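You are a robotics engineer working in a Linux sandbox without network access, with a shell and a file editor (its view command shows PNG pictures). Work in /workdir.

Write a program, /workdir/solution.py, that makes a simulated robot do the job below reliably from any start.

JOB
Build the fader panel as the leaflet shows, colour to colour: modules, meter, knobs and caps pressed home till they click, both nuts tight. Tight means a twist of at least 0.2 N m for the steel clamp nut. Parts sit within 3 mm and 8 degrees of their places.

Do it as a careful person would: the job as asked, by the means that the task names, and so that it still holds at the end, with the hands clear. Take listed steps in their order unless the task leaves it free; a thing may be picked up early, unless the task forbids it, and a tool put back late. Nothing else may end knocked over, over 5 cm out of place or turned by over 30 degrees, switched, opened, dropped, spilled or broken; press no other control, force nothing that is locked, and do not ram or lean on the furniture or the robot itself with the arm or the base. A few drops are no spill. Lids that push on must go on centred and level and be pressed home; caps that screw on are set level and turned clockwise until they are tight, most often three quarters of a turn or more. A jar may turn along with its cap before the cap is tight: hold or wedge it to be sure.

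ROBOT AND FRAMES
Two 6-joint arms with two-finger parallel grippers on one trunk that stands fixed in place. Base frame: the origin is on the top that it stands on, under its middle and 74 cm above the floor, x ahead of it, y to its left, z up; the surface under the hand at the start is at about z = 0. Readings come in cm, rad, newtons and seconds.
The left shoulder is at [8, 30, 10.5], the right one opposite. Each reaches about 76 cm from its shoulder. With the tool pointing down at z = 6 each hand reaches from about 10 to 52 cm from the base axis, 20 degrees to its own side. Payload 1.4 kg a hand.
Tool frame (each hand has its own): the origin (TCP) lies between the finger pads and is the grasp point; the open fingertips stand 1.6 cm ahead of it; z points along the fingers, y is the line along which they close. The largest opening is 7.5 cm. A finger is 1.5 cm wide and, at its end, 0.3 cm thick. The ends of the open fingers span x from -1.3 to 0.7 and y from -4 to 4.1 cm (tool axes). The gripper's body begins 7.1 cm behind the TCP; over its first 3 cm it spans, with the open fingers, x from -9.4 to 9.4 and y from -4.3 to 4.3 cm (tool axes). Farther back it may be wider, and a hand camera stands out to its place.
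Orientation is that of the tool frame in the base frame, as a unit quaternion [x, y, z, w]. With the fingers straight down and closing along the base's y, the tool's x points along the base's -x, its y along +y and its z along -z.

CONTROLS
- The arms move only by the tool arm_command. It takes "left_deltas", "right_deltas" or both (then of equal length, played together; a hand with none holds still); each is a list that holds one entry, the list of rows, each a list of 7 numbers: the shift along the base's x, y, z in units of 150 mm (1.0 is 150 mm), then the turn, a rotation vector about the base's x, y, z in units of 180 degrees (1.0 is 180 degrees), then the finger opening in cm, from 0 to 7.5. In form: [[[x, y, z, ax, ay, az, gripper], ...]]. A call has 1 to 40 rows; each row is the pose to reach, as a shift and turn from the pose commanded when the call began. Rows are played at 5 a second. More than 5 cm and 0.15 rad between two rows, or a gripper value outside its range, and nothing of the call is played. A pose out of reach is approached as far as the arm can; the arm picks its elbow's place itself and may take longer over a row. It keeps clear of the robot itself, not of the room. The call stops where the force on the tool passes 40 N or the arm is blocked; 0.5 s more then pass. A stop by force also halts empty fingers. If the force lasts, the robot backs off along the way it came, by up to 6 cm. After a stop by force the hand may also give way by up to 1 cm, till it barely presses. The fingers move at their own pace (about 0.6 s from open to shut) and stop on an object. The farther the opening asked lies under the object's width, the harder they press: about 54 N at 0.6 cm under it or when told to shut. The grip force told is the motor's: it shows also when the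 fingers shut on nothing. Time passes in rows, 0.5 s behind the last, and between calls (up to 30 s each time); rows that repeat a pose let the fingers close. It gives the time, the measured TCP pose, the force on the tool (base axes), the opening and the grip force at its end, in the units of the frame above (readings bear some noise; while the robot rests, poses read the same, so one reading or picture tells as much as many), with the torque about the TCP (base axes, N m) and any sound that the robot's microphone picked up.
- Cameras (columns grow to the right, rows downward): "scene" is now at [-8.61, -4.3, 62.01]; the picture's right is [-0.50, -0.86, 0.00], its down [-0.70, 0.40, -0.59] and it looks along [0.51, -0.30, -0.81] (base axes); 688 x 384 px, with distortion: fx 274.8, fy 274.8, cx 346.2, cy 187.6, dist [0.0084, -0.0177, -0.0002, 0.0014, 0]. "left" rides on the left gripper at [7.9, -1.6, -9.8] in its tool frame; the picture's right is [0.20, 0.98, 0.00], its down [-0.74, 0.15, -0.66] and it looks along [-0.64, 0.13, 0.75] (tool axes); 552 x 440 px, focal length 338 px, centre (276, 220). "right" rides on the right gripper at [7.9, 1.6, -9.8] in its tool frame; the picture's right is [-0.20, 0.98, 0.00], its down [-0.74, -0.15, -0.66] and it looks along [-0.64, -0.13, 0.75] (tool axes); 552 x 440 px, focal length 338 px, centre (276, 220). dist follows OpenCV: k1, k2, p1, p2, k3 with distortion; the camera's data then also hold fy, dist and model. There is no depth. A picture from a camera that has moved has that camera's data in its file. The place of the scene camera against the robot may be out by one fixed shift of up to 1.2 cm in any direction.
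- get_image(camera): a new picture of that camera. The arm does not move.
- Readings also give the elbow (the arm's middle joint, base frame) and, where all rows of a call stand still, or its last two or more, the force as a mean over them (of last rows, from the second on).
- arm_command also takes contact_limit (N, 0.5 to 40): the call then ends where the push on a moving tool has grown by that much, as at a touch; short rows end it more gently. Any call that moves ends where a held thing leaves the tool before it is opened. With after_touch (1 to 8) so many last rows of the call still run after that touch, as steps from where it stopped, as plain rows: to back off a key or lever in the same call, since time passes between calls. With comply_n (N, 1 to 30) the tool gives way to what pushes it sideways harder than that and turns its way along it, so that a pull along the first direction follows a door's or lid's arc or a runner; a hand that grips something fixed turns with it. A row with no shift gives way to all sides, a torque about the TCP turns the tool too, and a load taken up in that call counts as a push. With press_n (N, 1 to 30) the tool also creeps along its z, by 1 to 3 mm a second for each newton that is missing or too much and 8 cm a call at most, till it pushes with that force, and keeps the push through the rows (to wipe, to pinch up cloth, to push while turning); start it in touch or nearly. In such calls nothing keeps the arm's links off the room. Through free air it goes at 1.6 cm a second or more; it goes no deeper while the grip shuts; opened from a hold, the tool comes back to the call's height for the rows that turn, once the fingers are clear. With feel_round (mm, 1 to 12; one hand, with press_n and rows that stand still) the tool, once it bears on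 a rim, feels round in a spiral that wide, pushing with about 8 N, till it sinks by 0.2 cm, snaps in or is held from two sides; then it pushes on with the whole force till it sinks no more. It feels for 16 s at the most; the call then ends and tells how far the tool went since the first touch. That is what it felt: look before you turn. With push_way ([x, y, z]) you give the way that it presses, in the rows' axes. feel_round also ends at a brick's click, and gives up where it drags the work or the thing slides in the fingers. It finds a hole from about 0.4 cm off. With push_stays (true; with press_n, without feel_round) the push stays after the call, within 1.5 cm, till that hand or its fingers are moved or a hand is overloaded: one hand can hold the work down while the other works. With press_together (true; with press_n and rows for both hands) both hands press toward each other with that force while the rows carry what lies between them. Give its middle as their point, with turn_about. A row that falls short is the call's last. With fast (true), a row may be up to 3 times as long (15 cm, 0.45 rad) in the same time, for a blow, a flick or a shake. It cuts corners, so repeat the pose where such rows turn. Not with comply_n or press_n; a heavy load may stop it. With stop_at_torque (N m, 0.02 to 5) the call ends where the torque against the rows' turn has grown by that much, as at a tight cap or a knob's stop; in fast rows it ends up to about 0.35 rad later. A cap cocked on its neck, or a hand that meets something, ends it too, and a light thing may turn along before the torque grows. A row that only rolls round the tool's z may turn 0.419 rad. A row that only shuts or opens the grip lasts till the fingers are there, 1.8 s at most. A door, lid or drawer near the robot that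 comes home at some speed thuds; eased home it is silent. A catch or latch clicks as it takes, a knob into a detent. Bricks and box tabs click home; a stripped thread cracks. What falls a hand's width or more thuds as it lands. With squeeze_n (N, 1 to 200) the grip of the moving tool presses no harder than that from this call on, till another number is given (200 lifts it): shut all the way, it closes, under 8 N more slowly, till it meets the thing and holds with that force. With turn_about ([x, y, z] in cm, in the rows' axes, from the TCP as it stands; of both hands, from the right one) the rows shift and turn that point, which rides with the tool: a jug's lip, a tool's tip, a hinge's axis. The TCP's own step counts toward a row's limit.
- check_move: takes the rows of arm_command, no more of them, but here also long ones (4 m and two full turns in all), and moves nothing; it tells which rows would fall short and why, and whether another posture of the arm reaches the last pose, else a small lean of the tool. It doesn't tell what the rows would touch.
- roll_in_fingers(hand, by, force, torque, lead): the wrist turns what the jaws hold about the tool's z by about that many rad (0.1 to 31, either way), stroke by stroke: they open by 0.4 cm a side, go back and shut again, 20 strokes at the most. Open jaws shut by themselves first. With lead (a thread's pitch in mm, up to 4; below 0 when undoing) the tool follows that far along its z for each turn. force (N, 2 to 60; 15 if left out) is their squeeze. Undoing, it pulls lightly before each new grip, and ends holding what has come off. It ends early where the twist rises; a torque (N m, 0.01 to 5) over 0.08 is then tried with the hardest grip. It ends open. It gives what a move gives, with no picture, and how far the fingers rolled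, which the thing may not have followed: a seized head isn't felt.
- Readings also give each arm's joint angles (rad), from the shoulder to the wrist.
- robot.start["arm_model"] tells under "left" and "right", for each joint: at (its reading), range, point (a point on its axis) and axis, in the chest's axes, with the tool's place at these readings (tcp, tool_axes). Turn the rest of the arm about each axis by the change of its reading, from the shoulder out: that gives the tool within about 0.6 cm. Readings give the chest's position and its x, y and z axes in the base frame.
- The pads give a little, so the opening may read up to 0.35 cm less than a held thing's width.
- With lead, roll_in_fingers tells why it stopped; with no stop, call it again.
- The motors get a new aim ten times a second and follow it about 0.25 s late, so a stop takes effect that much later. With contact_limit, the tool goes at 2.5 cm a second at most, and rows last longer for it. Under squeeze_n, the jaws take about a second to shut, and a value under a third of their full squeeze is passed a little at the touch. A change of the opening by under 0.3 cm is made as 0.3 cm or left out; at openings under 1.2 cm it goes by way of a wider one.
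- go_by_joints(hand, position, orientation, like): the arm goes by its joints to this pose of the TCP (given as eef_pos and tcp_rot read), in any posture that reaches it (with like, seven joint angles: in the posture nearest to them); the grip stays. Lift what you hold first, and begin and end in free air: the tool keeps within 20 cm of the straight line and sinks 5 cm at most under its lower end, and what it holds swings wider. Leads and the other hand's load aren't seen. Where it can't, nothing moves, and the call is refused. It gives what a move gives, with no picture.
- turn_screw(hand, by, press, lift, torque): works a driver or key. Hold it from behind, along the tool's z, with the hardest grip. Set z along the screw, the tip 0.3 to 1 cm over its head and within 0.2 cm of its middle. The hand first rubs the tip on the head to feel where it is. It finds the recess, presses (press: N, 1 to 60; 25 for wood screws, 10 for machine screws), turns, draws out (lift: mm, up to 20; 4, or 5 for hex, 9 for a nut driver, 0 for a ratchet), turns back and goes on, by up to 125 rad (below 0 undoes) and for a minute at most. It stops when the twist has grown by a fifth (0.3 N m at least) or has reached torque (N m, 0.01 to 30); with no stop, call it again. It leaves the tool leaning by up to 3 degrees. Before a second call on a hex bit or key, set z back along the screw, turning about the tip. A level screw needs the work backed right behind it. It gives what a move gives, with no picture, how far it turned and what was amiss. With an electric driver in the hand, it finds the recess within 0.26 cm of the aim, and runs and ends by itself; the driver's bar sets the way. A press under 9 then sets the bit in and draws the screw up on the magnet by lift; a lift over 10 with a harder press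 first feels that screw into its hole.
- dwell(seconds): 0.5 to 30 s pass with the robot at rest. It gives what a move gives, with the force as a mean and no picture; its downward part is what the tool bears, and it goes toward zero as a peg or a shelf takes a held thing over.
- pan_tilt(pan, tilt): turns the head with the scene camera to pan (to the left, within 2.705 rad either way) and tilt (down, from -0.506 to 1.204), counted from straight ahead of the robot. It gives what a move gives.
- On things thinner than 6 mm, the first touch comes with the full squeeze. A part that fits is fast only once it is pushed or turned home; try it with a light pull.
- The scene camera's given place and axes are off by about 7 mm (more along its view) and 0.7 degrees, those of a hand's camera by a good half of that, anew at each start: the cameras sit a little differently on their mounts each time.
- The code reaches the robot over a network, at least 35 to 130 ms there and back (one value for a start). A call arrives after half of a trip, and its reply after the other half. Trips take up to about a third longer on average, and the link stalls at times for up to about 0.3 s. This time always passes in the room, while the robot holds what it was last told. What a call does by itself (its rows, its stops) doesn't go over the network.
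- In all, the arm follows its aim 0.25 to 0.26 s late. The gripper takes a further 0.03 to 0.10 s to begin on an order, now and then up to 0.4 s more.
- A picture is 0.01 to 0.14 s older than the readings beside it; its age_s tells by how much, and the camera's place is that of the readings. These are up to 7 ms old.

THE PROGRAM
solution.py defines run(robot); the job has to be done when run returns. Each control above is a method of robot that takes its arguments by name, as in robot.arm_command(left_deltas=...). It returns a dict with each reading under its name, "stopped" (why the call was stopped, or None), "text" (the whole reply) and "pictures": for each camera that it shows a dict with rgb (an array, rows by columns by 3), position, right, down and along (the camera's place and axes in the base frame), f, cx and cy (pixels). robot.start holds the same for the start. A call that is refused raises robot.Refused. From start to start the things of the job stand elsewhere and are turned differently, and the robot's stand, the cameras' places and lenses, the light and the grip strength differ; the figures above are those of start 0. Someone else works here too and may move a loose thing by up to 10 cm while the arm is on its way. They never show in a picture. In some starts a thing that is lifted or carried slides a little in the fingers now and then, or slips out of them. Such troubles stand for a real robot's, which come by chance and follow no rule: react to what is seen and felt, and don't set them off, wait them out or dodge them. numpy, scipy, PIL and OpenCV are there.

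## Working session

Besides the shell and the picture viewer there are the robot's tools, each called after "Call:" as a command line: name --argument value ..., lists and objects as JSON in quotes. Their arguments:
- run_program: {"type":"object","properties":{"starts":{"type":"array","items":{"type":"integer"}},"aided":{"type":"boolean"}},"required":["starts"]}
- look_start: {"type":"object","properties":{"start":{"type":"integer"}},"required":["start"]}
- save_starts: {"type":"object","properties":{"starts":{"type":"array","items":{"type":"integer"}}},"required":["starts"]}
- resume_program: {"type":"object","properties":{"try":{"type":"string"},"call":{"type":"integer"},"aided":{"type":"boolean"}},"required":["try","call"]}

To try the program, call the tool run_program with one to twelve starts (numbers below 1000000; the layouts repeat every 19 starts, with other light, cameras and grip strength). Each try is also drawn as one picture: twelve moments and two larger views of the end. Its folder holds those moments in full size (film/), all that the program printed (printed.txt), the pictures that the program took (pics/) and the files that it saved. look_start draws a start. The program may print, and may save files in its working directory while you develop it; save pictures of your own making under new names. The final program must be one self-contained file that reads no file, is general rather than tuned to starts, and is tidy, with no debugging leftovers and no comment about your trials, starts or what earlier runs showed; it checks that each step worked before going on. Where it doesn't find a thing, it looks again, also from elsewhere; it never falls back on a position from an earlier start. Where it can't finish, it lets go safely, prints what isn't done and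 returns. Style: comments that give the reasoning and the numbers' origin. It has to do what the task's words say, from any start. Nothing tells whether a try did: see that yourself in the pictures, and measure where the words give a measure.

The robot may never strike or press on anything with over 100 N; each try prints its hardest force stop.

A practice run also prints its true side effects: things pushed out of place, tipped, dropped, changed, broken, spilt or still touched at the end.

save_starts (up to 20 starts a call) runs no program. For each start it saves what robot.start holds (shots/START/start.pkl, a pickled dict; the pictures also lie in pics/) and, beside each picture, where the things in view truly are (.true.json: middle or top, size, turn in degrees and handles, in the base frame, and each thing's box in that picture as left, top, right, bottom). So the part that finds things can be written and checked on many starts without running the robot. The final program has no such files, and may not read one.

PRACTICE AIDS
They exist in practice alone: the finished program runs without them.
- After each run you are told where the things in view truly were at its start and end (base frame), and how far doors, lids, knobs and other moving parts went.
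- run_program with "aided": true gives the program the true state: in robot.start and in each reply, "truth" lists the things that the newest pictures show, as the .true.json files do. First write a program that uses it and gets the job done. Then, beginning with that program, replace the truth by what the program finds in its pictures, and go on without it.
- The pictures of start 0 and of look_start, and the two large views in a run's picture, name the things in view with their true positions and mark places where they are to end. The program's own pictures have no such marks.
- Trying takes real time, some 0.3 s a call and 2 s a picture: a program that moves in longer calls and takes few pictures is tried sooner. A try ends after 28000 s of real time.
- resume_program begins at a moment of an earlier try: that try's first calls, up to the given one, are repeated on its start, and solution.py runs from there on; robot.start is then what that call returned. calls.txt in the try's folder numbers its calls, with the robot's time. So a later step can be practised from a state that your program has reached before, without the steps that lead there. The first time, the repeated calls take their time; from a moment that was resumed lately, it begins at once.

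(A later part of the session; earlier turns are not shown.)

```bash
cd /workdir && ls && wc -l src/* && ls runs | tail -12
```

```text
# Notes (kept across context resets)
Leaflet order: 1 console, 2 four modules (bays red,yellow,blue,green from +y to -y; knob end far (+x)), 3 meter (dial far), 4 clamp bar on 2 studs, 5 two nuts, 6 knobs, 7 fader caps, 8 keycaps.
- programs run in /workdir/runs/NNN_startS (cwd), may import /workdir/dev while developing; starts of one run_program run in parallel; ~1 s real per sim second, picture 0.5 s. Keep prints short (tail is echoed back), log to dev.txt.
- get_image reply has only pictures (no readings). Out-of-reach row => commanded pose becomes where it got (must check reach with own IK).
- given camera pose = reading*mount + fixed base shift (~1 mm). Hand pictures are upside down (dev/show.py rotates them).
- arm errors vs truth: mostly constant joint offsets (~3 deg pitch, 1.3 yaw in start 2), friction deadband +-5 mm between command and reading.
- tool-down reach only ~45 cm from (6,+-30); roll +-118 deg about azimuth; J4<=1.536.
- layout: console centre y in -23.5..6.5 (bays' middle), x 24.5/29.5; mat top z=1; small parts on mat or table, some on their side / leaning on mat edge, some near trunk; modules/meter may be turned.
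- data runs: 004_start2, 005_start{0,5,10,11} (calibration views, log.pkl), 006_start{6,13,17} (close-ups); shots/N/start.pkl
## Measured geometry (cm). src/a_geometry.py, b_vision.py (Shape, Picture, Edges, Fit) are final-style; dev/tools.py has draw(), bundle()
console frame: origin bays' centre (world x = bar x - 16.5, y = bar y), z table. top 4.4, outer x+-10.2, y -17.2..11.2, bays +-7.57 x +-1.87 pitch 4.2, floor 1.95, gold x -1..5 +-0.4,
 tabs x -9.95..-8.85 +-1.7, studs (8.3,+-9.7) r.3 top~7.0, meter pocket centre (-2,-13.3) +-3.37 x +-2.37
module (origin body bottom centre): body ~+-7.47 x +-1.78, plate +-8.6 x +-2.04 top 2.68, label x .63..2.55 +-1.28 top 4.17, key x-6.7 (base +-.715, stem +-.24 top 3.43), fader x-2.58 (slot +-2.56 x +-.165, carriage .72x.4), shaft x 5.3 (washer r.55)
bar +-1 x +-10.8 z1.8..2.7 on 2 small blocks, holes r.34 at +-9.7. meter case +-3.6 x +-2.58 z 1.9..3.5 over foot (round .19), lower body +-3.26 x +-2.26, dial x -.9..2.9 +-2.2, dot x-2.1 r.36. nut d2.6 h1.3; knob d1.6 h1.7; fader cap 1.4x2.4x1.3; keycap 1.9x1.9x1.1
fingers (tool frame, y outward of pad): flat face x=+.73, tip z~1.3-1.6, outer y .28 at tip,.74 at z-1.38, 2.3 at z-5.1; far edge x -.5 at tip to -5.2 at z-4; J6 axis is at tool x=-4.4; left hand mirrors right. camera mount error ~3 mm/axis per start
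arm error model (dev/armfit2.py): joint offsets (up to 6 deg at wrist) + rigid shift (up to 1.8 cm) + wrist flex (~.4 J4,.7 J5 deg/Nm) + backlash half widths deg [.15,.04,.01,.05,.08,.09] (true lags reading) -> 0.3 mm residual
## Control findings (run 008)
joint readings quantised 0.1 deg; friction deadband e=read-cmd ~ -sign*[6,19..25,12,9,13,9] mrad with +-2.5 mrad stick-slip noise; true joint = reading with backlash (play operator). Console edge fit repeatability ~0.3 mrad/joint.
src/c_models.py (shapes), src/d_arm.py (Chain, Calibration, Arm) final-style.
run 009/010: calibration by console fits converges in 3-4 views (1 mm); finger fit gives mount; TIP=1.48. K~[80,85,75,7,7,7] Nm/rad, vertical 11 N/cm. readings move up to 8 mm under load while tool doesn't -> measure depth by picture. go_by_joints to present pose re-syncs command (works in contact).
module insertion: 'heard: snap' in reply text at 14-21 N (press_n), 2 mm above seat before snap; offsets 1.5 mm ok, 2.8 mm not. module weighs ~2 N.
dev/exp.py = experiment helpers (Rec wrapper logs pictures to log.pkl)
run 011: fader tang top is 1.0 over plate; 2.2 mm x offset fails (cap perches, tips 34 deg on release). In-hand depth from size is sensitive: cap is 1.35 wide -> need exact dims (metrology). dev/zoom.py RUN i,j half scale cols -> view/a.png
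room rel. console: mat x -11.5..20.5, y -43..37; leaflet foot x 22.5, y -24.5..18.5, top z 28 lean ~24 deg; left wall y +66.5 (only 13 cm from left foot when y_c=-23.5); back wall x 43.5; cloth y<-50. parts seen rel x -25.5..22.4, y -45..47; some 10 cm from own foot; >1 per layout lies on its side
left arm: J1,J6 sign -1 (heading=-q1); right arm +1: use chain.sign
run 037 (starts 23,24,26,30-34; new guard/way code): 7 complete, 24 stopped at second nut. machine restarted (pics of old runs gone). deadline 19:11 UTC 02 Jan
037 analysis: start24 = dropped nut probably upside down, taken as upright, slid to the bar, 'lost'. J4 falls short at stretched poses when FOOT shift points outward (true joints = readings + offsets + J^+ shift; true J4 hits 1.57; runs 038/039). guard also has the OTHER arm's foot. lying fader 10 cm from foot needs yaw-skewed picks
run 040 (resume 037_start24 452; pics of upside-down nut, dev/t_nut*.py): collar clearly visible. leaflet stands 4.3 cm further -y in layout 5 -> measure it. dev/ed.py = sub/between helpers; dev/src_037 = sources before these fixes
after 040: nut model two-sided + tell_way_up + slide check; find_leaflet; guard has other foot/arm; Chain.overbend; last-resort picks (aside .7, skews)
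run 041: upside-down nut flipped OK in two regrasps, but on-side nut had doubt ~0.4 (forgotten again and again)
after 041: lying nut allowed doubt .65; stale leads dropped. dev/src_042 = sources of batch 042
run 042 (35,36,37,19,21,27,43,42): 6 complete; 35 (yellow knob at 47.9,10.2 by leaflet), 19 (nut) stopped
042 analysis: (a) phantom yellow knob at y=-84 preferred forever -> bound things to bench, forget unconfirmed; (b) leaning / on-rim nuts badly recognised (L0, L16 start with a leaning nut) ; (c) dropped module rolled 45 deg not found; (d) set_down None when fingertips stick out below part. dev/t_crop.py RUN x,y,z a b
built.py
dev
pics
runs
shots
solution.py
src
start0
view
     11 src/HEAD.txt
      0 src/__pycache__
    108 src/a_geometry.py
    386 src/b_vision.py
    249 src/c_models.py
    389 src/d_arm.py
    198 src/e_space.py
    607 src/f_find.py
    273 src/g_grasp.py
    425 src/h_look.py
    130 src/i_hands.py
    350 src/j_job.py
   3126 totalwc: src/__pycache__: Is a directory
```

```bash
cd /workdir && cat src/f_find.py
```

```text
from e_space import *

# ---------------------------------------------------------------------------
# Finding the parts in pictures.
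# ---------------------------------------------------------------------------

# Hue as (log R/G, log B/G) less that of the grey table, measured on the parts.
HUES = {"red": (0.93, -0.05), "yellow": (0.21, -1.09), "green": (-0.61, -0.43), "blue": (-0.39, 0.55)}
BOARD_HUE = np.array([-0.17, 0.22])
# The share of each hue that other things have too: the board's wooden edge and its blue top.
DULL = {"red": 0.15, "yellow": 0.3, "green": 0.1, "blue": 0.4}
BLOCKS = 1.8  # the bar is laid out on two little blocks
LEVELS = (0.0, MAT, BLOCKS, DECK, PANEL)  # on which things come to lie


class Thing:
    """A part and where it is. doubt (about 0 to 1) tells how badly pictures and model agreed."""

    def __init__(self, kind, colour, T, flat=True):
        self.kind, self.colour, self.pose, self.flat = kind, colour, T, flat
        self.level = min(LEVELS, key=lambda z: abs(z - apply(T, kind.corners)[:, 2].min()))
        self.shape = kind.shapes[colour]
        self.doubt, self.seated = 0.0, False
        self.views = []

    def __str__(self):
        return f"{self.colour} {self.kind.name}" if self.colour else self.kind.name

    @property
    def middle(self):
        return apply(self.pose, self.kind.middle)

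    @property
    def solids(self):
        return [solid.moved(self.pose) for solid in self.shape.solids]

    def copy(self):
        other = Thing(self.kind, self.colour, self.pose, self.flat)
        other.level = self.level
        return other

    def rested(self):
        """The pose without the little tilt and lift that a fit leaves."""
        up, T = self.pose[2, :3], self.pose
        if self.flat and (self.kind.small or self.upright):
            exact = np.eye(3)[np.argmax(np.abs(up))] * np.sign(up)
            if self.kind.turns == 24 and abs(up[2]) < 0.7:
                exact = unit(up * (1, 1, 0))
            R = T[:3, :3] @ rotation(np.cross(exact, up))
            T = pose(self.middle - R @ self.kind.middle, R)
        lift = apply(T, self.kind.corners)[:, 2].min() - self.level
        return shifted(T, -lift * EZ) if self.kind.small or abs(lift) < 0.35 else T

    @property
    def upright(self):
        return self.pose[2, 2] > 0.9

    def parallax(self, *views):
        """The angle between two views of it, or 0 unless both are from near by."""
        sights = [view.camera[:3, 3] - self.middle for view in views]
        return angle_between(*sights) * (np.linalg.norm(sights, axis=1).max() < 28)

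    @property
    def sure(self):
        """Which way a small part lies or leans shows only when it is seen from two sides."""
        if not self.kind.small or self.upright and self.flat and self.doubt < 0.25:
            return True
        return any(self.parallax(a, b) > 0.7 for a, b in itertools.combinations(self.views, 2))


def chroma(rgb):
    logs = np.log(rgb + 4)
    return logs[..., ::2] - logs[..., 1:2]


def tint(picture, colour, window=np.s_[:, :]):
    """For each pixel, from 0 for the background to 1 for the colour of a part."""
    hue = np.array(HUES[colour], np.float32)
    c = (chroma(picture.soft[window]) - picture.cast.astype(np.float32)) / (hue @ hue)
    along, across = c @ hue, np.abs(c @ (hue[::-1] * np.float32((1, -1))))
    return np.clip((np.minimum(along, 3 * (along - 2 * across)) - DULL[colour]) / (0.85 - DULL[colour]), 0, 1)


def blobs(mask, least, most=np.inf):
    """(centre, area, outline) in pixels of the mask's patches, their holes filled."""
    found = []
    for contour in cv2.findContours(mask.astype(np.uint8), cv2.RETR_CCOMP, cv2.CHAIN_APPROX_SIMPLE)[0]:
        area = -cv2.contourArea(contour, oriented=True)
        if area >= 0 and least <= area + 2 * np.sqrt(area) + 1 <= most:
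            hull = cv2.convexHull(contour)
            m = cv2.moments(hull)
            centre = np.array([m["m10"], m["m01"]]) / m["m00"] if m["m00"] else hull[:, 0].mean(axis=0)
            found.append((centre, area + 2 * np.sqrt(area) + 1, hull[:, 0].astype(float)))
    return found


def spots(picture, sign, least, most):
    """Middles of compact patches of least to most cm2, lighter (sign 1) or darker than all round them."""
    grey, found = picture.soft.mean(axis=2), []
    for level in np.geomspace(max(8, grey.min()), grey.max(), 18)[1:-1]:
        for centre, area, hull in blobs(sign * grey > sign * level, 3 + 25 * least, 1000 * most):
            size = area * (np.linalg.norm(picture.on_level(centre, 2) - picture.camera[:3, 3]) / picture.focal[0]) ** 2
            if least < size < most and np.ptp(hull, axis=0).max() < 2.2 * np.sqrt(area):
                found.append(centre)
    # A true spot stands out at more than one level.
    kept = []
    for centre in found:
        near = [c for c in found if np.abs(c - centre).max() < 3]
        if len(near) > 1 and not any(np.abs(c - centre).max() < 4 for c in kept):
            kept.append(np.mean(near, axis=0))
    return kept


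def traces(picture, shape, poses):
    """For each of many poses: where the shape's edges appear, their direction as edge_field has it, their weight."""
    some = np.flatnonzero(shape.face1.any(axis=1))
    some = some[np.unique(np.linspace(0, len(some) - 1, 150).astype(int))]
    T = inverse(picture.camera) @ poses
    R = T[:, :3, :3].transpose(0, 2, 1)
    point = shape.point[some] @ R + T[:, None, :3, 3]
    first, second, side = ((v[some] @ R * unit(point)).sum(2) for v in (shape.face1, shape.face2, shape.side))
    seen = np.clip(np.minimum(first, second) / -0.4, 0, 1) * (side <= 0)
    uv = picture.project(point)
    u, v = np.moveaxis(unit(picture.project(point + 0.01 * shape.along[some] @ R) - uv), 2, 0)
    return uv, np.dstack([v * v - u * u, -2 * u * v]), seen * picture.inside(uv) * shape.weight[some]


def agreement(picture, shape, poses, field=None, toll=0.2):
    """A quick, rough measure of how well each pose puts the shape on edges. Each point in view costs toll."""
    uv, direction, weight = traces(picture, shape, poses)
    found = picture.sample(uv, picture.edge_field if field is None else field)
    return (weight * ((found * direction).sum(2) - toll)).sum(1)


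def tumbled(picture, pixel, kind, colour):
    """The pose of a big part that has come to lie anyhow, its mark at a pixel: a random search that narrows down."""
    random, count = np.random.default_rng(0), 5000
    R = Rotation.from_euler("ZYX", random.uniform(-1, 1, (count, 3)) * (np.pi, 0.45, 1.7)).as_matrix()
    marks = picture.on_level(pixel, R[:, 2] @ kind.mark - (R[:, 2] @ kind.corners.T).min(axis=1)
                             + random.uniform(0, PANEL + 0.2, count))
    levers = np.linalg.norm(np.cross((kind.corners - kind.mark)[:, None], np.eye(3)), axis=2).max(axis=0)
    sight = marks.mean(axis=0) - picture.camera[:3, 3]
    scale = np.linalg.norm(sight) / picture.focal[0]
    for blur in np.geomspace(8, 0.6, 9):
        poses = pose(marks - R @ kind.mark, R)
        field = cv2.GaussianBlur(picture.edge_field, (0, 0), blur) * np.sqrt(1 + blur / 2)
        astray = np.maximum(np.linalg.norm(picture.pixel(marks) - pixel, axis=1) * scale - 0.7, 0)
        score = agreement(picture, kind.shapes[colour], poses, field, 0.1) - 10 * astray
        best = np.repeat(np.argsort(-score)[:int(10 + 5 * blur)], 20)
        # Each change moves the edges by about as much as they are blurred.
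        change = random.normal(size=(len(best), 7)) * blur * scale
        change[::20] = 0
        R = R[best] @ rotation(change[:, :3] / levers)
        marks = marks[best] + 0.5 * change[:, 3:6] + change[:, 6:] * sight / levers.max()
    return poses[best[0]]


# A nut's axis in 500 directions, which are about 9 degrees apart, and the height of its middle with each.
LEANS = Rotation.from_euler("ZY", np.c_[2.4 * np.arange(500), np.arccos(np.linspace(1, -1, 500))]).as_matrix()
LEAN_HEIGHTS = LEANS[:, 2] @ NUT.middle - (LEANS[:, 2] @ NUT.corners.T).min(axis=1)
NUT_OUTLINE = nut_outline()


def lean_scores(picture, middles, reach):
    """For each of the LEANS: how well a nut can agree within reach of its given middle, and where that then is."""
    uv, direction, weight = traces(picture, NUT_OUTLINE, pose(middles - LEANS @ NUT.middle, LEANS))
    direction, shifts = direction * weight[..., None], np.zeros((len(LEANS), 2))
    scale = np.linalg.norm(middles[0] - picture.camera[:3, 3]) / picture.focal[0]
    for step, n in ((0.13, int(reach / 0.13)), (0.045, 1)):
        grid = np.array([g for g in itertools.product(range(-n, n + 1), repeat=2) if np.hypot(*g) < n + 0.5])
        grid = grid * step / scale
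        scores = np.array([np.einsum("ijk,ijk->i", picture.sample(uv + (shifts + g)[:, None], picture.edge_field),
                                     direction) for g in grid])
        shifts += grid[scores.argmax(axis=0)]
    return scores.max(axis=0) - 0.1 * weight.sum(1), picture.on_level(picture.pixel(middles) + shifts, middles[:, 2])


def clutter(picture, solids):
    """Middles of the patches outside these solids in which edges run in all directions, as round a small thing."""
    free, back = np.ones(picture.rgb.shape[:2], np.uint8), inverse(picture.camera)
    for solid in picture.blockers + [solid.moved(back) for solid in solids]:
        if solid.corners[:, 2].max() > 2:
            cv2.fillConvexPoly(free, cv2.convexHull(picture.project(solid.corners).astype(np.int32)), 0)
    field = picture.edge_field * cv2.erode(free, np.ones((11, 11)))[..., None]
    size = picture.focal[0] / picture.camera[2, 3]
    busy = (cv2.GaussianBlur(np.linalg.norm(field, axis=2), (0, 0), size)
            - np.linalg.norm(cv2.GaussianBlur(field, (0, 0), size), axis=2))
    # Nuts give 0.2 to 0.45, the bare board under 0.1.
    rows, columns = np.nonzero((busy == cv2.dilate(busy, np.ones((int(4 * size),) * 2))) & (busy > 0.18))
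    return np.c_[columns, rows][np.argsort(busy[rows, columns])].astype(float)


def misfit(picture, thing, T):
    """The area (cm2) in which the picture's colour belies that the thing is at T."""
    centre = apply(T, thing.kind.mark)
    scale = apply(inverse(picture.camera), centre)[2] / picture.focal[0]
    low = np.maximum(picture.pixel(centre) - 1.9 / scale, 0).astype(int)
    high = np.maximum(picture.pixel(centre) + 1.9 / scale, low + 2).astype(int)
    window = np.s_[low[1]:high[1], low[0]:high[0]]
    seen, light = tint(picture, thing.colour, window), picture.soft[window].max(axis=2)
    if seen.size == 0 or seen.max() < 0.5:
        return 3.0
    eye = apply(inverse(T), picture.camera[:3, 3])[2]
    coats = sorted(thing.shape.paint, key=lambda coat: -abs(coat[0][:, 2].mean() - eye))
    canvas = np.zeros((3 * seen.shape[0], 3 * seen.shape[1]), np.uint8)
    for corners, coat in coats:
        hull = cv2.convexHull(np.rint((picture.pixel(apply(T, corners)) - low) * 48 + 16).astype(np.int32))
        cv2.fillConvexPoly(canvas, hull, 255 * (coat == thing.colour), cv2.LINE_8, 4)
    drawn = cv2.GaussianBlur(cv2.resize(canvas, seen.shape[::-1], interpolation=cv2.INTER_AREA) / 255, (0, 0), 1.1)
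    # A face in shadow may lose its colour, and blur spreads the white of a mark.
    lit = np.clip(light / np.percentile(light[seen >= 0.5], 85), 0.3, 1) ** 2
    wrong = np.maximum(seen - drawn - 0.3, 0) + lit * np.maximum(drawn - cv2.dilate(seen, None) - 0.2, 0)
    return float(wrong.sum() * scale ** 2 / 0.7)


def patches(picture, colour, known=()):
    """Blobs of a colour, less those of the known (corners, colour) pairs."""
    mask = (tint(picture, colour) > 0.5).astype(np.uint8)
    margin = 0.35 * np.array(list(itertools.product((-1, 1), repeat=3)))
    for corners, coat in known:
        local = apply(inverse(picture.camera), (corners[:, None] + margin).reshape(-1, 3))
        if coat == colour and local[:, 2].min() > 2:
            cv2.fillConvexPoly(mask, cv2.convexHull(picture.project(local).astype(np.int32)), 0)
    # The white line across a fader cap must not cut its blob in two.
    size = 2 * int(0.17 * picture.focal[0] / picture.camera[2, 3]) + 5
    mask = cv2.morphologyEx(cv2.morphologyEx(mask, cv2.MORPH_OPEN, np.ones((2, 2))), cv2.MORPH_CLOSE,
                            cv2.getStructuringElement(cv2.MORPH_ELLIPSE, (size, size)))
    return blobs(mask, 15)


def find_console(picture):
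    """The console's pose from a picture of the scene camera, or None. Any blob may be one of its colour tabs."""
    picture.cast = np.median(chroma(picture.soft[picture.height // 3::4, ::4]), axis=(0, 1))
    turns, guesses = turned(np.eye(3), 120), []
    for colour in COLOURS:
        for centre, _, _ in blobs(tint(picture, colour) > 0.4, 12, 400):
            poses = pose(picture.on_level(centre, DECK) - turns @ (-9.4, BAY_Y[colour], DECK), turns)
            score = agreement(picture, CONSOLE, poses)
            guesses.append((score.max(), poses[np.argmax(score)]))
    back, fits = inverse(picture.camera), []
    for _, T in sorted(guesses, key=lambda guess: -guess[0])[:6]:
        fits.append(Fit(picture, CONSOLE, back @ T, spread(back @ T, 0.7, np.array([0.7, 0.7, 2.5]) * DEG)))
    best = max(fits, key=lambda fit: fit.support * (fit.count > 100), default=None)
    if best is None or best.support < 0.4:
        return None
    T = picture.camera @ best.T
    return flat_pose(*picture.on_level(picture.pixel(apply(T, DECK * EZ)), DECK)[:2], 0, yaw_of(T))


def find_leaflet(picture, console):
    """The y bounds, in the console's frame, of all places of the leaflet that the picture allows."""
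    middles = np.arange(-15, 9, 0.25)
    score = agreement(picture, leaflet_shape(), console @ pose(np.outer(middles, EY)))
    likely = middles[score > score.max() - 1]
    return likely.min() - 22.3, likely.max() + 22.3


class Bench:
    """The table with all that is known to be on it."""

    GRID = np.array([(x, y, 0) for x in np.arange(-33, 24, 2.5) for y in np.arange(-50, 52, 2.5)], float)
    AROUND = np.array([(0, 0, 0), EX, EY, -EX, -EY])
    TUMBLED = Rotation.random(700, random_state=0).as_matrix()

    def __init__(self, console, leaflet):
        self.console, self.leaflet, self.room = console, leaflet, room_solids(console, leaflet)
        self.frame = CONSOLE.moved(console)
        self.things, self.leads, self.casts = [], [], {}
        self.built = CONSOLE  # with the parts that are home, in the console's frame
        self.blocks = []  # the space in which the bar's blocks stand
        self.last_seen = {}
        self.missed = None  # (kind, colour, home) of the part that is being searched for
        cells = apply(console, self.GRID)
        cells[:, 2] = self.ground(cells) + 1
        self.cells = cells[np.all([s.clearance(cells) > 0.5 for s in self.room[2:] + self.frame.solids], axis=0)]

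    def solids(self, but=None):
        return self.frame.solids + [s for t in self.things if t is not but for s in t.solids]

    def seat(self, thing, T):
        """Notes that a thing is home, or with None that it isn't after all."""
< truncated lines 282-360 >
..., lying or leaning."""
        found = []
        for stage, enough in enumerate((0.22, 0.3, 0)):
            for kind in kinds:
                steps = 48 if kind.small else 180
                groups = ([turned(np.eye(3), 1 if kind.turns == 24 else steps)],
                          [rotation(OVER)[None]] if kind is NUT else [turned(R, steps) for R in kind.rests[1:]],
                          [self.TUMBLED] * (kind in CAPS))[stage]
                poses = [T for turns in groups for T in self.guesses(picture, pixel, kind, colour, turns, 1 + (stage > 0))]
                if stage == 2 and not kind.small and self.misses(kind, colour):
                    poses = [tumbled(picture, pixel, kind, colour)]
                for T in poses:
                    thing = Thing(kind, colour, T, flat=stage < 2)
                    if self.judge(picture, thing, screens, 0.2, (5 if kind.small else 2) * DEG):
                        found.append(thing)
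            found.sort(key=lambda t: t.doubt)
            if found and found[0].doubt < enough:
                break
        return found

    def guesses(self, picture, pixel, kind, colour, turns, count):
        """The best few poses with one of these rotations, on each surface that may be meant."""
        marks = turns @ kind.mark
        if kind is NUT:
            # Its mark is that end of its hole which faces the camera.
            marks[turns[:, :, 2] @ (picture.on_level(pixel, 0) - picture.camera[:3, 3]) > 0] = 0
        heights = marks[:, 2] - (kind.corners @ turns[:, 2].T).min(axis=0)
        # A blob's middle is not quite the mark.
        jitter = np.r_[[(0, 0, 0)], 0.3 * turned(np.eye(3), 6)[:, 0]][:7 if len(turns) < 100 else 1]
        for level in [BLOCKS] * (kind is BAR) + self.levels(picture, pixel, heights.mean()):
            origins = picture.on_level(pixel, level + heights) - marks
            poses = pose(origins + jitter[:, None], turns).reshape(-1, 4, 4)
            score = agreement(picture, kind.shapes[colour], poses)
            for _ in range(count):
                if score.max() > -np.inf:
                    best = poses[np.argmax(score)]
                    score[poses[:, :3, 2] @ best[:3, 2] > 0.8] = -np.inf
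                    yield best

    # -- Keeping track --------------------------------------------------------

    def all_of(self, kind, colour=None):
        return sorted((t for t in self.things if t.kind is kind and t.colour == colour), key=lambda t: t.doubt)

    def misses(self, kind, colour):
        return self.missed is not None and self.missed[:2] == (kind, colour)

    def forget(self, thing):
        self.things.remove(thing)
        self.last_seen[thing.kind, thing.colour] = thing.middle

    def loose(self):
        return [thing for thing in self.things if not thing.seated]

    def clear_view(self, picture, points, but=None, far=48):
        """Whether points on the table are near and in plain sight."""
        return (np.linalg.norm(points[0] - picture.camera[:3, 3]) < far
                and picture.shows(points, self.room[1:] + self.solids(but)).all())

    def notice(self, picture):
        """Brings what is known up to date with a picture."""
        self.balance(picture)
        self.leads = [lead for lead in self.leads
                      if not self.clear_view(picture, lead[0] + 0.5 * EZ + 1.5 * self.AROUND, far=25)]
        for thing in [t for t in self.loose() if t.kind not in CAPS]:
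            self.check(picture, thing)
        if self.missed:
            self.seek_at_home(picture, *self.missed)
        for colour in COLOURS:
            if not self.all_of(MODULE, colour):
                labels = [centre for centre, _, _ in patches(picture, colour, self.frame.paint)]
                self.seek(picture, labels, MODULE, colour)
        if not self.all_of(METER):
            self.seek(picture, spots(picture, 1, 8, 35), METER)
        enough = self.all_of(BAR) and sum(nut.doubt < 0.25 for nut in self.all_of(NUT)) >= 2
        dots = [] if enough and not self.missed else spots(picture, -1, 0.08, 0.6)
        if not self.all_of(BAR):
            self.seek(picture, dots, BAR)
        for colour in COLOURS:
            self.notice_caps(picture, colour)
        self.seek(picture, dots, NUT)
        if self.misses(NUT, None):
            # Seen edge-on, a nut has no mark.
            points = [picture.on_level(pixel, 1.5) for pixel in clutter(picture, self.solids() + self.blocks)]
            self.leads = [(point, NUT) for point in points if self.clear_view(picture, point[None])] + self.leads
        # Two things can't be in one place. A cap's colour is better proof than a nut's edges.
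        kept = [thing for thing in self.things if thing.seated]
        for thing in sorted(self.loose(), key=lambda t: (t.kind.small, t.kind is NUT, picture not in t.views, t.doubt)):
            apart = 1.9 if thing.kind is NUT else 1.15
            if self.holds(thing.middle) and not any(np.linalg.norm(thing.middle - t.middle) < apart or
                                                    min(s.clearance(thing.middle) for s in t.solids) < 0 for t in kept):
                kept.append(thing)
        self.things, self.leads = kept, [lead for lead in self.leads if self.holds(lead[0])]

    def check(self, picture, thing):
        """Follows a known thing, or forgets it if the picture shows that it is gone."""
        core = apply(thing.pose, (thing.kind.middle + thing.kind.mark) / 2)
        distance = np.linalg.norm(core - picture.camera[:3, 3])
        if distance > 42 or not picture.inside(picture.pixel(core), -60):
            return
        trial = thing.copy()
        if not self.judge(picture, trial, self.screens(picture, thing), 0.35, (8 if thing.kind.small else 1.5) * DEG):
            return
        trial.views = [picture]
        if thing.kind is NUT and not self.plain_nut(picture, trial, thing):
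            if distance > 30 or not picture.shows(thing.middle + 0.9 * self.AROUND).all():
                return
            trial = self.weigh_nut(picture, picture.pixel(thing.middle), thing)
        if trial and trial.doubt < (0.4 if trial.flat else 0.55):
            thing.__dict__.update(trial.__dict__)
        elif ((thing.kind.small or trial.doubt > thing.kind.limit + 0.1)
              and self.clear_view(picture, core[None] + EZ, thing)):
            self.forget(thing)

    def seek(self, picture, pixels, kind, colour=None):
        """Adds the things of a kind whose mark is at one of the pixels."""
        for pixel in pixels:
            point = picture.on_level(pixel, kind.mark[2])
            distance = np.linalg.norm(point - picture.camera[:3, 3])
            # A part that is missed may have fallen on top of others.
            if not (self.clear_view(picture, point[None] + 0.3 * EZ) or self.misses(kind, colour)
                    and distance < 40 and picture.shows(point[None] + 0.3 * EZ, self.room[1:])[0]):
                continue
            if kind is NUT and any(np.linalg.norm(picture.pixel(nut.middle) - pixel) * distance < 1.3 * picture.focal[0]
                                   for nut in self.all_of(NUT) if nut.seated or picture in nut.views):
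                continue
            thing = next(iter(self.identify(picture, pixel, [kind], colour, self.screens(picture))), None)
            if kind is NUT and not (thing and self.plain_nut(picture, thing)) and distance < 28:
                thing = self.weigh_nut(picture, pixel)
            if not thing or thing.doubt > kind.limit + 0.1:
                continue
            if thing.doubt > (kind.limit - 0.07 if distance < 28 else 0.3):
                self.leads += [(thing.middle, colour or kind)] * int(distance > 25)
                continue
            thing.views = [picture]
            self.things.append(thing)
            if kind is BAR and thing.level == BLOCKS and not self.blocks:
                self.blocks = [box_solid((-1.3, -11, -BLOCKS), (1.3, 11, -0.1)).moved(thing.rested())]
            if kind is not NUT:
                # Its markings may have been taken for small parts before.
                self.things = [t for t in self.things if t.seated or not t.kind.small or not t.views
                               or t.views[0].shows(t.middle[None], thing.solids)[0]]
                return

    def seek_at_home(self, picture, kind, colour, home):
        """A part that left the fingers over its place may stand there, at any height up to the brim."""
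        found = []
        if np.linalg.norm(home[:3, 3] - picture.camera[:3, 3]) < 28:
            for level, way_up in itertools.product(np.arange(kind.seat, kind.brim + 0.3, 0.3),
                                                   [np.eye(4)] + [NUT_OVER] * (kind is NUT)):
                thing = Thing(kind, colour, home @ way_up, flat=False)
                thing.level, thing.views = level, [picture]
                thing.pose = shifted(thing.pose, (level - apply(thing.pose, kind.corners)[:, 2].min()) * EZ)
                if self.judge(picture, thing, self.screens(picture), 0.1, 2 * DEG) and thing.doubt < kind.limit:
                    found.append(thing)
        self.things += sorted(found, key=lambda t: t.doubt)[:1]

    def plain_nut(self, picture, nut, old=None):
        """Whether a nut that was fitted to the picture clearly lies on one of its ends. It also settles which:
        upside down, the outline fits nearly as well, but the hole is out of place."""
        def merit(thing):
            in_hole = np.linalg.norm(thing.shape.point[thing.fit.edges.index, :2], axis=1) < 0.35
            return thing.fit.support + 0.5 * thing.fit.found[in_hole].sum() / max(in_hole.sum(), 1)

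        if not nut.flat or abs(nut.pose[2, 2]) < 0.9:
            return False
        other = nut.copy()
        other.pose = nut.pose @ NUT_OVER
        if self.judge(picture, other, self.screens(picture, old)) and merit(other) > merit(nut) + 0.05:
            nut.pose, nut.doubt, nut.fit = other.pose, other.doubt, other.fit
        return nut.doubt < 0.25

    def weigh_nut(self, picture, pixel, old=None):
        """A nut that lies or leans in any way, by this picture and the earlier ones of it; None if there is none.

        The pixel shows its hole or, if it is known, about its middle.
        """
        views = [view for view in old.views if view is not picture and old.parallax(view, picture)] if old else []
        views = sorted(views, key=lambda view: -old.parallax(view, picture))[:3]
        facing = np.sign(LEANS[:, :, 2] @ (picture.camera[:3, 3] - picture.on_level(pixel, 0)))
        marks = LEANS[:, :, 2] * facing[:, None] * (0 if old else NUT.middle[2])
        found = []
        for level in set(self.levels(picture, pixel, 1.0) + ([old.level] if old else [])):
            middles = picture.on_level(pixel, level + LEAN_HEIGHTS + marks[:, 2]) - marks
            here, middles = lean_scores(picture, middles, 0.9 if old else 0.3)
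            score = np.mean([here] + [lean_scores(view, middles, 0.4)[0] for view in views], axis=0)
            # Edge-on, its two ends look alike, so what was known of its axis counts too.
            score += 0.5 * (LEANS[:, :, 2] @ old.pose[:3, 2] > 0.7) if old else 0
            for i in [0, len(LEANS) - 1, *np.argsort(-score)[:25]]:
                flat = not 0.09 < abs(LEANS[i, 2, 2]) < 0.99
                nut = Thing(NUT, None, pose(middles[i] - LEANS[i] @ NUT.middle, LEANS[i]), flat)
                nut.level, nut.views = level, [picture] + views
                merit = score[i] + 0.7 * flat - 4 * (self.absurdity(nut) if level <= MAT else 0.1)
                nut.doubt = max(0.26, 0.5 - merit / 60)
                found.append((merit, here[i], nut))
        merit, here, nut = max(found, key=lambda f: f[0], default=(0, 0, None))
        # Other things score up to 9, a nut 10 to 15 when an end is in view and 5 to 8 edge-on.
        return nut if (here > 4.5 and merit > 7 if old else merit > 9.2) else None

    def notice_caps(self, picture, colour):
        known = self.frame.paint + [(apply(t.pose, corners), coat) for t in self.things
                                    if t.seated or t.kind is MODULE for corners, coat in t.shape.paint]
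        loose = [t for t in self.things if t.kind in CAPS and t.colour == colour and not t.seated]
        for centre, area, outline in patches(picture, colour, known):
            point = picture.on_level(centre, 1.5)
            scale = apply(inverse(picture.camera), point)[2] / picture.focal[0]
            old = next((t for t in loose if np.linalg.norm(picture.pixel(t.middle) - centre) * scale < 1.3), None)
            if old:
                loose.remove(old)
            if not 0.3 < area * scale ** 2 < 16 or not picture.shows(point[None], self.room[2:], 0.3)[0]:
                continue
            rim = picture.on_level(outline + 3 * unit(outline - centre), 2.5)
            # To tell what it is takes all of its outline; to follow it, most of that will do.
            whole = picture.shows(rim, self.room[2:]).mean() > (0.65 if old else 0.99) and scale * picture.focal[0] < 45
            if not (whole and self.weigh(picture, centre, colour, old)) and not old and scale * picture.focal[0] < 60:
                self.leads.append((point, colour))
        for thing in loose:
            if self.clear_view(picture, thing.middle + 0.7 * EZ + 0.8 * self.AROUND, thing, 40):
                self.forget(thing)

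    def weigh(self, picture, pixel, colour, old):
        """Decides what cap a blob is, by this picture and the earlier ones of it."""
        screens = self.screens(picture, old)
        found, views = [], [picture]
        if old:
            trial = old.copy()
            if self.judge(picture, trial, screens, 0.35):
                found = [trial]
                if np.linalg.norm(trial.middle - old.middle) < 1.0:
                    views += sorted(old.views, key=lambda view: -old.parallax(view, picture))[:2]
        if not (found and old.sure and found[0].doubt < 0.25):
            found = sorted(found + self.identify(picture, pixel, CAPS, colour, screens), key=lambda t: t.doubt)[:5]
            for thing in found:
                doubts, weights = [thing.doubt], [np.linalg.norm(thing.middle - picture.camera[:3, 3]) ** -2]
                for view in views[1:]:
                    trial = thing.copy()
                    doubts.append(min(0.8, trial.doubt) if self.judge(view, trial, self.screens(view, old)) else 0.5)
                    weights.append(np.linalg.norm(thing.middle - view.camera[:3, 3]) ** -2)
                thing.doubt = np.average(doubts, weights=weights)
        best = min(found, key=lambda t: t.doubt, default=None)
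        if best is None or best.doubt > best.kind.limit:
            return False
        if old:
            old.__dict__.update(best.__dict__)
        else:
            self.things.append(best)
        (old or best).views = views
        return True
```

```bash
cd /workdir && sed -n 280,362p src/f_find.py
```

```text
    def seat(self, thing, T):
        """Notes that a thing is home, or with None that it isn't after all."""
        self.things = [t for t in self.things if t is not thing] + [thing] * (T is not None)
        thing.pose, thing.seated, thing.views = T, T is not None, []
        self.rebuild()

    def rebuild(self):
        # A nut's height is what has to be measured, so it only counts as hiding things.
        shapes = [(t.kind, t.shape.moved(inverse(self.console) @ t.pose)) for t in self.things if t.seated]
        self.built = Shape.joined([CONSOLE] + [shape for kind, shape in shapes if kind is not NUT])
        self.built.solids += [solid for kind, shape in shapes if kind is NUT for solid in shape.solids]

    def ground(self, points):
        """The height of table or board under points."""
        x, y, _ = np.moveaxis(apply(inverse(self.console), points), -1, 0)
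        return MAT * ((x > BOARD[0]) & (x < BOARD[1]) & (y > BOARD[2]) & (y < BOARD[3]))

    def holds(self, point):
        """Whether a point is on this bench, within 10 cm of where parts are laid out."""
        x, y, _ = apply(inverse(self.console), point)
        return -38 < x < 25 and abs(y) < 58

    def levels(self, picture, pixel, height):
        """The surfaces on which a thing may lie if this pixel shows a point that far above it."""
        found = [z for z in (0.0, MAT) if z in self.ground(picture.on_level(pixel, z + height) + 0.8 * self.AROUND)]
        for z in (DECK, PANEL):
            x, y, _ = apply(inverse(self.console), picture.on_level(pixel, z + height))
            if abs(x) < 10.5 and abs(y + 3) < 14.5:
                found.append(z)
        return found

    def balance(self, picture):
        """Takes the picture's colour cast from the bare table and board."""
        points = apply(self.console, self.GRID)
        points[:, 2] = self.ground(points)
        points = points[picture.shows(points + 0.3 * EZ, self.room[2:] + self.solids())]
        if len(points) > 12:
            hues = chroma(picture.sample(picture.pixel(points)[None])[0])
            self.casts[picture.name] = np.median(hues - np.outer(points[:, 2] / MAT, BOARD_HUE), axis=0)
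        picture.cast = self.casts.get(picture.name, np.zeros(2))

    def screens(self, picture, but=None):
        """The known solids, in the camera's frame."""
        back = inverse(picture.camera)
        return [solid.moved(back) for solid in self.room[1:2] + self.solids(but)]

    def judge(self, picture, thing, screens, shift=0.3, twist=8 * DEG):
        """Fits a thing to a picture, which sets its pose and doubt; False if too little of it is in view."""
        back, sight = inverse(picture.camera), thing.middle - picture.camera[:3, 3]
        distance, tilt = np.linalg.norm(sight), (0.5 if thing.flat else 12) * DEG
        height = max(0.12 if thing.flat else 0.2, 0.006 * distance)
        covariance = spread(back @ pose(thing.middle), (shift, shift, height), (tilt, tilt, twist))
        fit = Fit(picture, thing.shape, back @ thing.rested(), covariance, screens)
        if fit.count < max(15, 0.35 * len(Edges(picture, thing.shape, fit.T, anywhere=True))):
            return False
        thing.pose, thing.fit = thing.kind.plain(picture.camera @ fit.T), fit
        # Of two that fit alike, the more usual way of lying is to win.
        over = thing.kind is not NUT and thing.pose[2, 2] < -0.5
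        rarity = 0.2 * thing.kind.small if not thing.flat else 0 if thing.upright else 0.18 if over else 0.06
        thing.doubt = 1 - fit.support + 0.01 * fit.strain ** 2 + rarity
        if thing.kind in CAPS:
            thing.doubt += misfit(picture, thing, thing.pose) - 0.4 * (1 - fit.support)
        if distance > 22:
            # From afar, the level that it lies on tells more about its distance than its size does.
            sunk = thing.pose[2, 3] - thing.rested()[2, 3]
            thing.pose = shifted(thing.pose, -sight * sunk / min(sight[2], -0.3 * distance))
        if thing.kind.small and thing.level <= MAT:
            thing.doubt += min(0.3, 0.5 * self.absurdity(thing))
        return True

    def absurdity(self, thing):
        """By how much (cm), beyond the usual error, a small part is in the board or lacks its support."""
        board = self.room[1]
        if thing.level == MAT:
            beyond = board.clearance(thing.middle * (1, 1, 0))
            return max(0.0, beyond - 0.2) + 0.3 * (not thing.flat)
        gap_ = board.clearance(apply(thing.pose, thing.shape.point)).min()
        return max(0.0, -gap_ - 0.2) + max(0.0, gap_ - 0.4) * (not thing.flat)

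    def identify(self, picture, pixel, kinds, colour, screens):
        """Things, the likeliest first, whose mark the pixel may show: upright, lying or leaning."""
        found = []
        for stage, enough in enumerate((0.22, 0.3, 0)):
```

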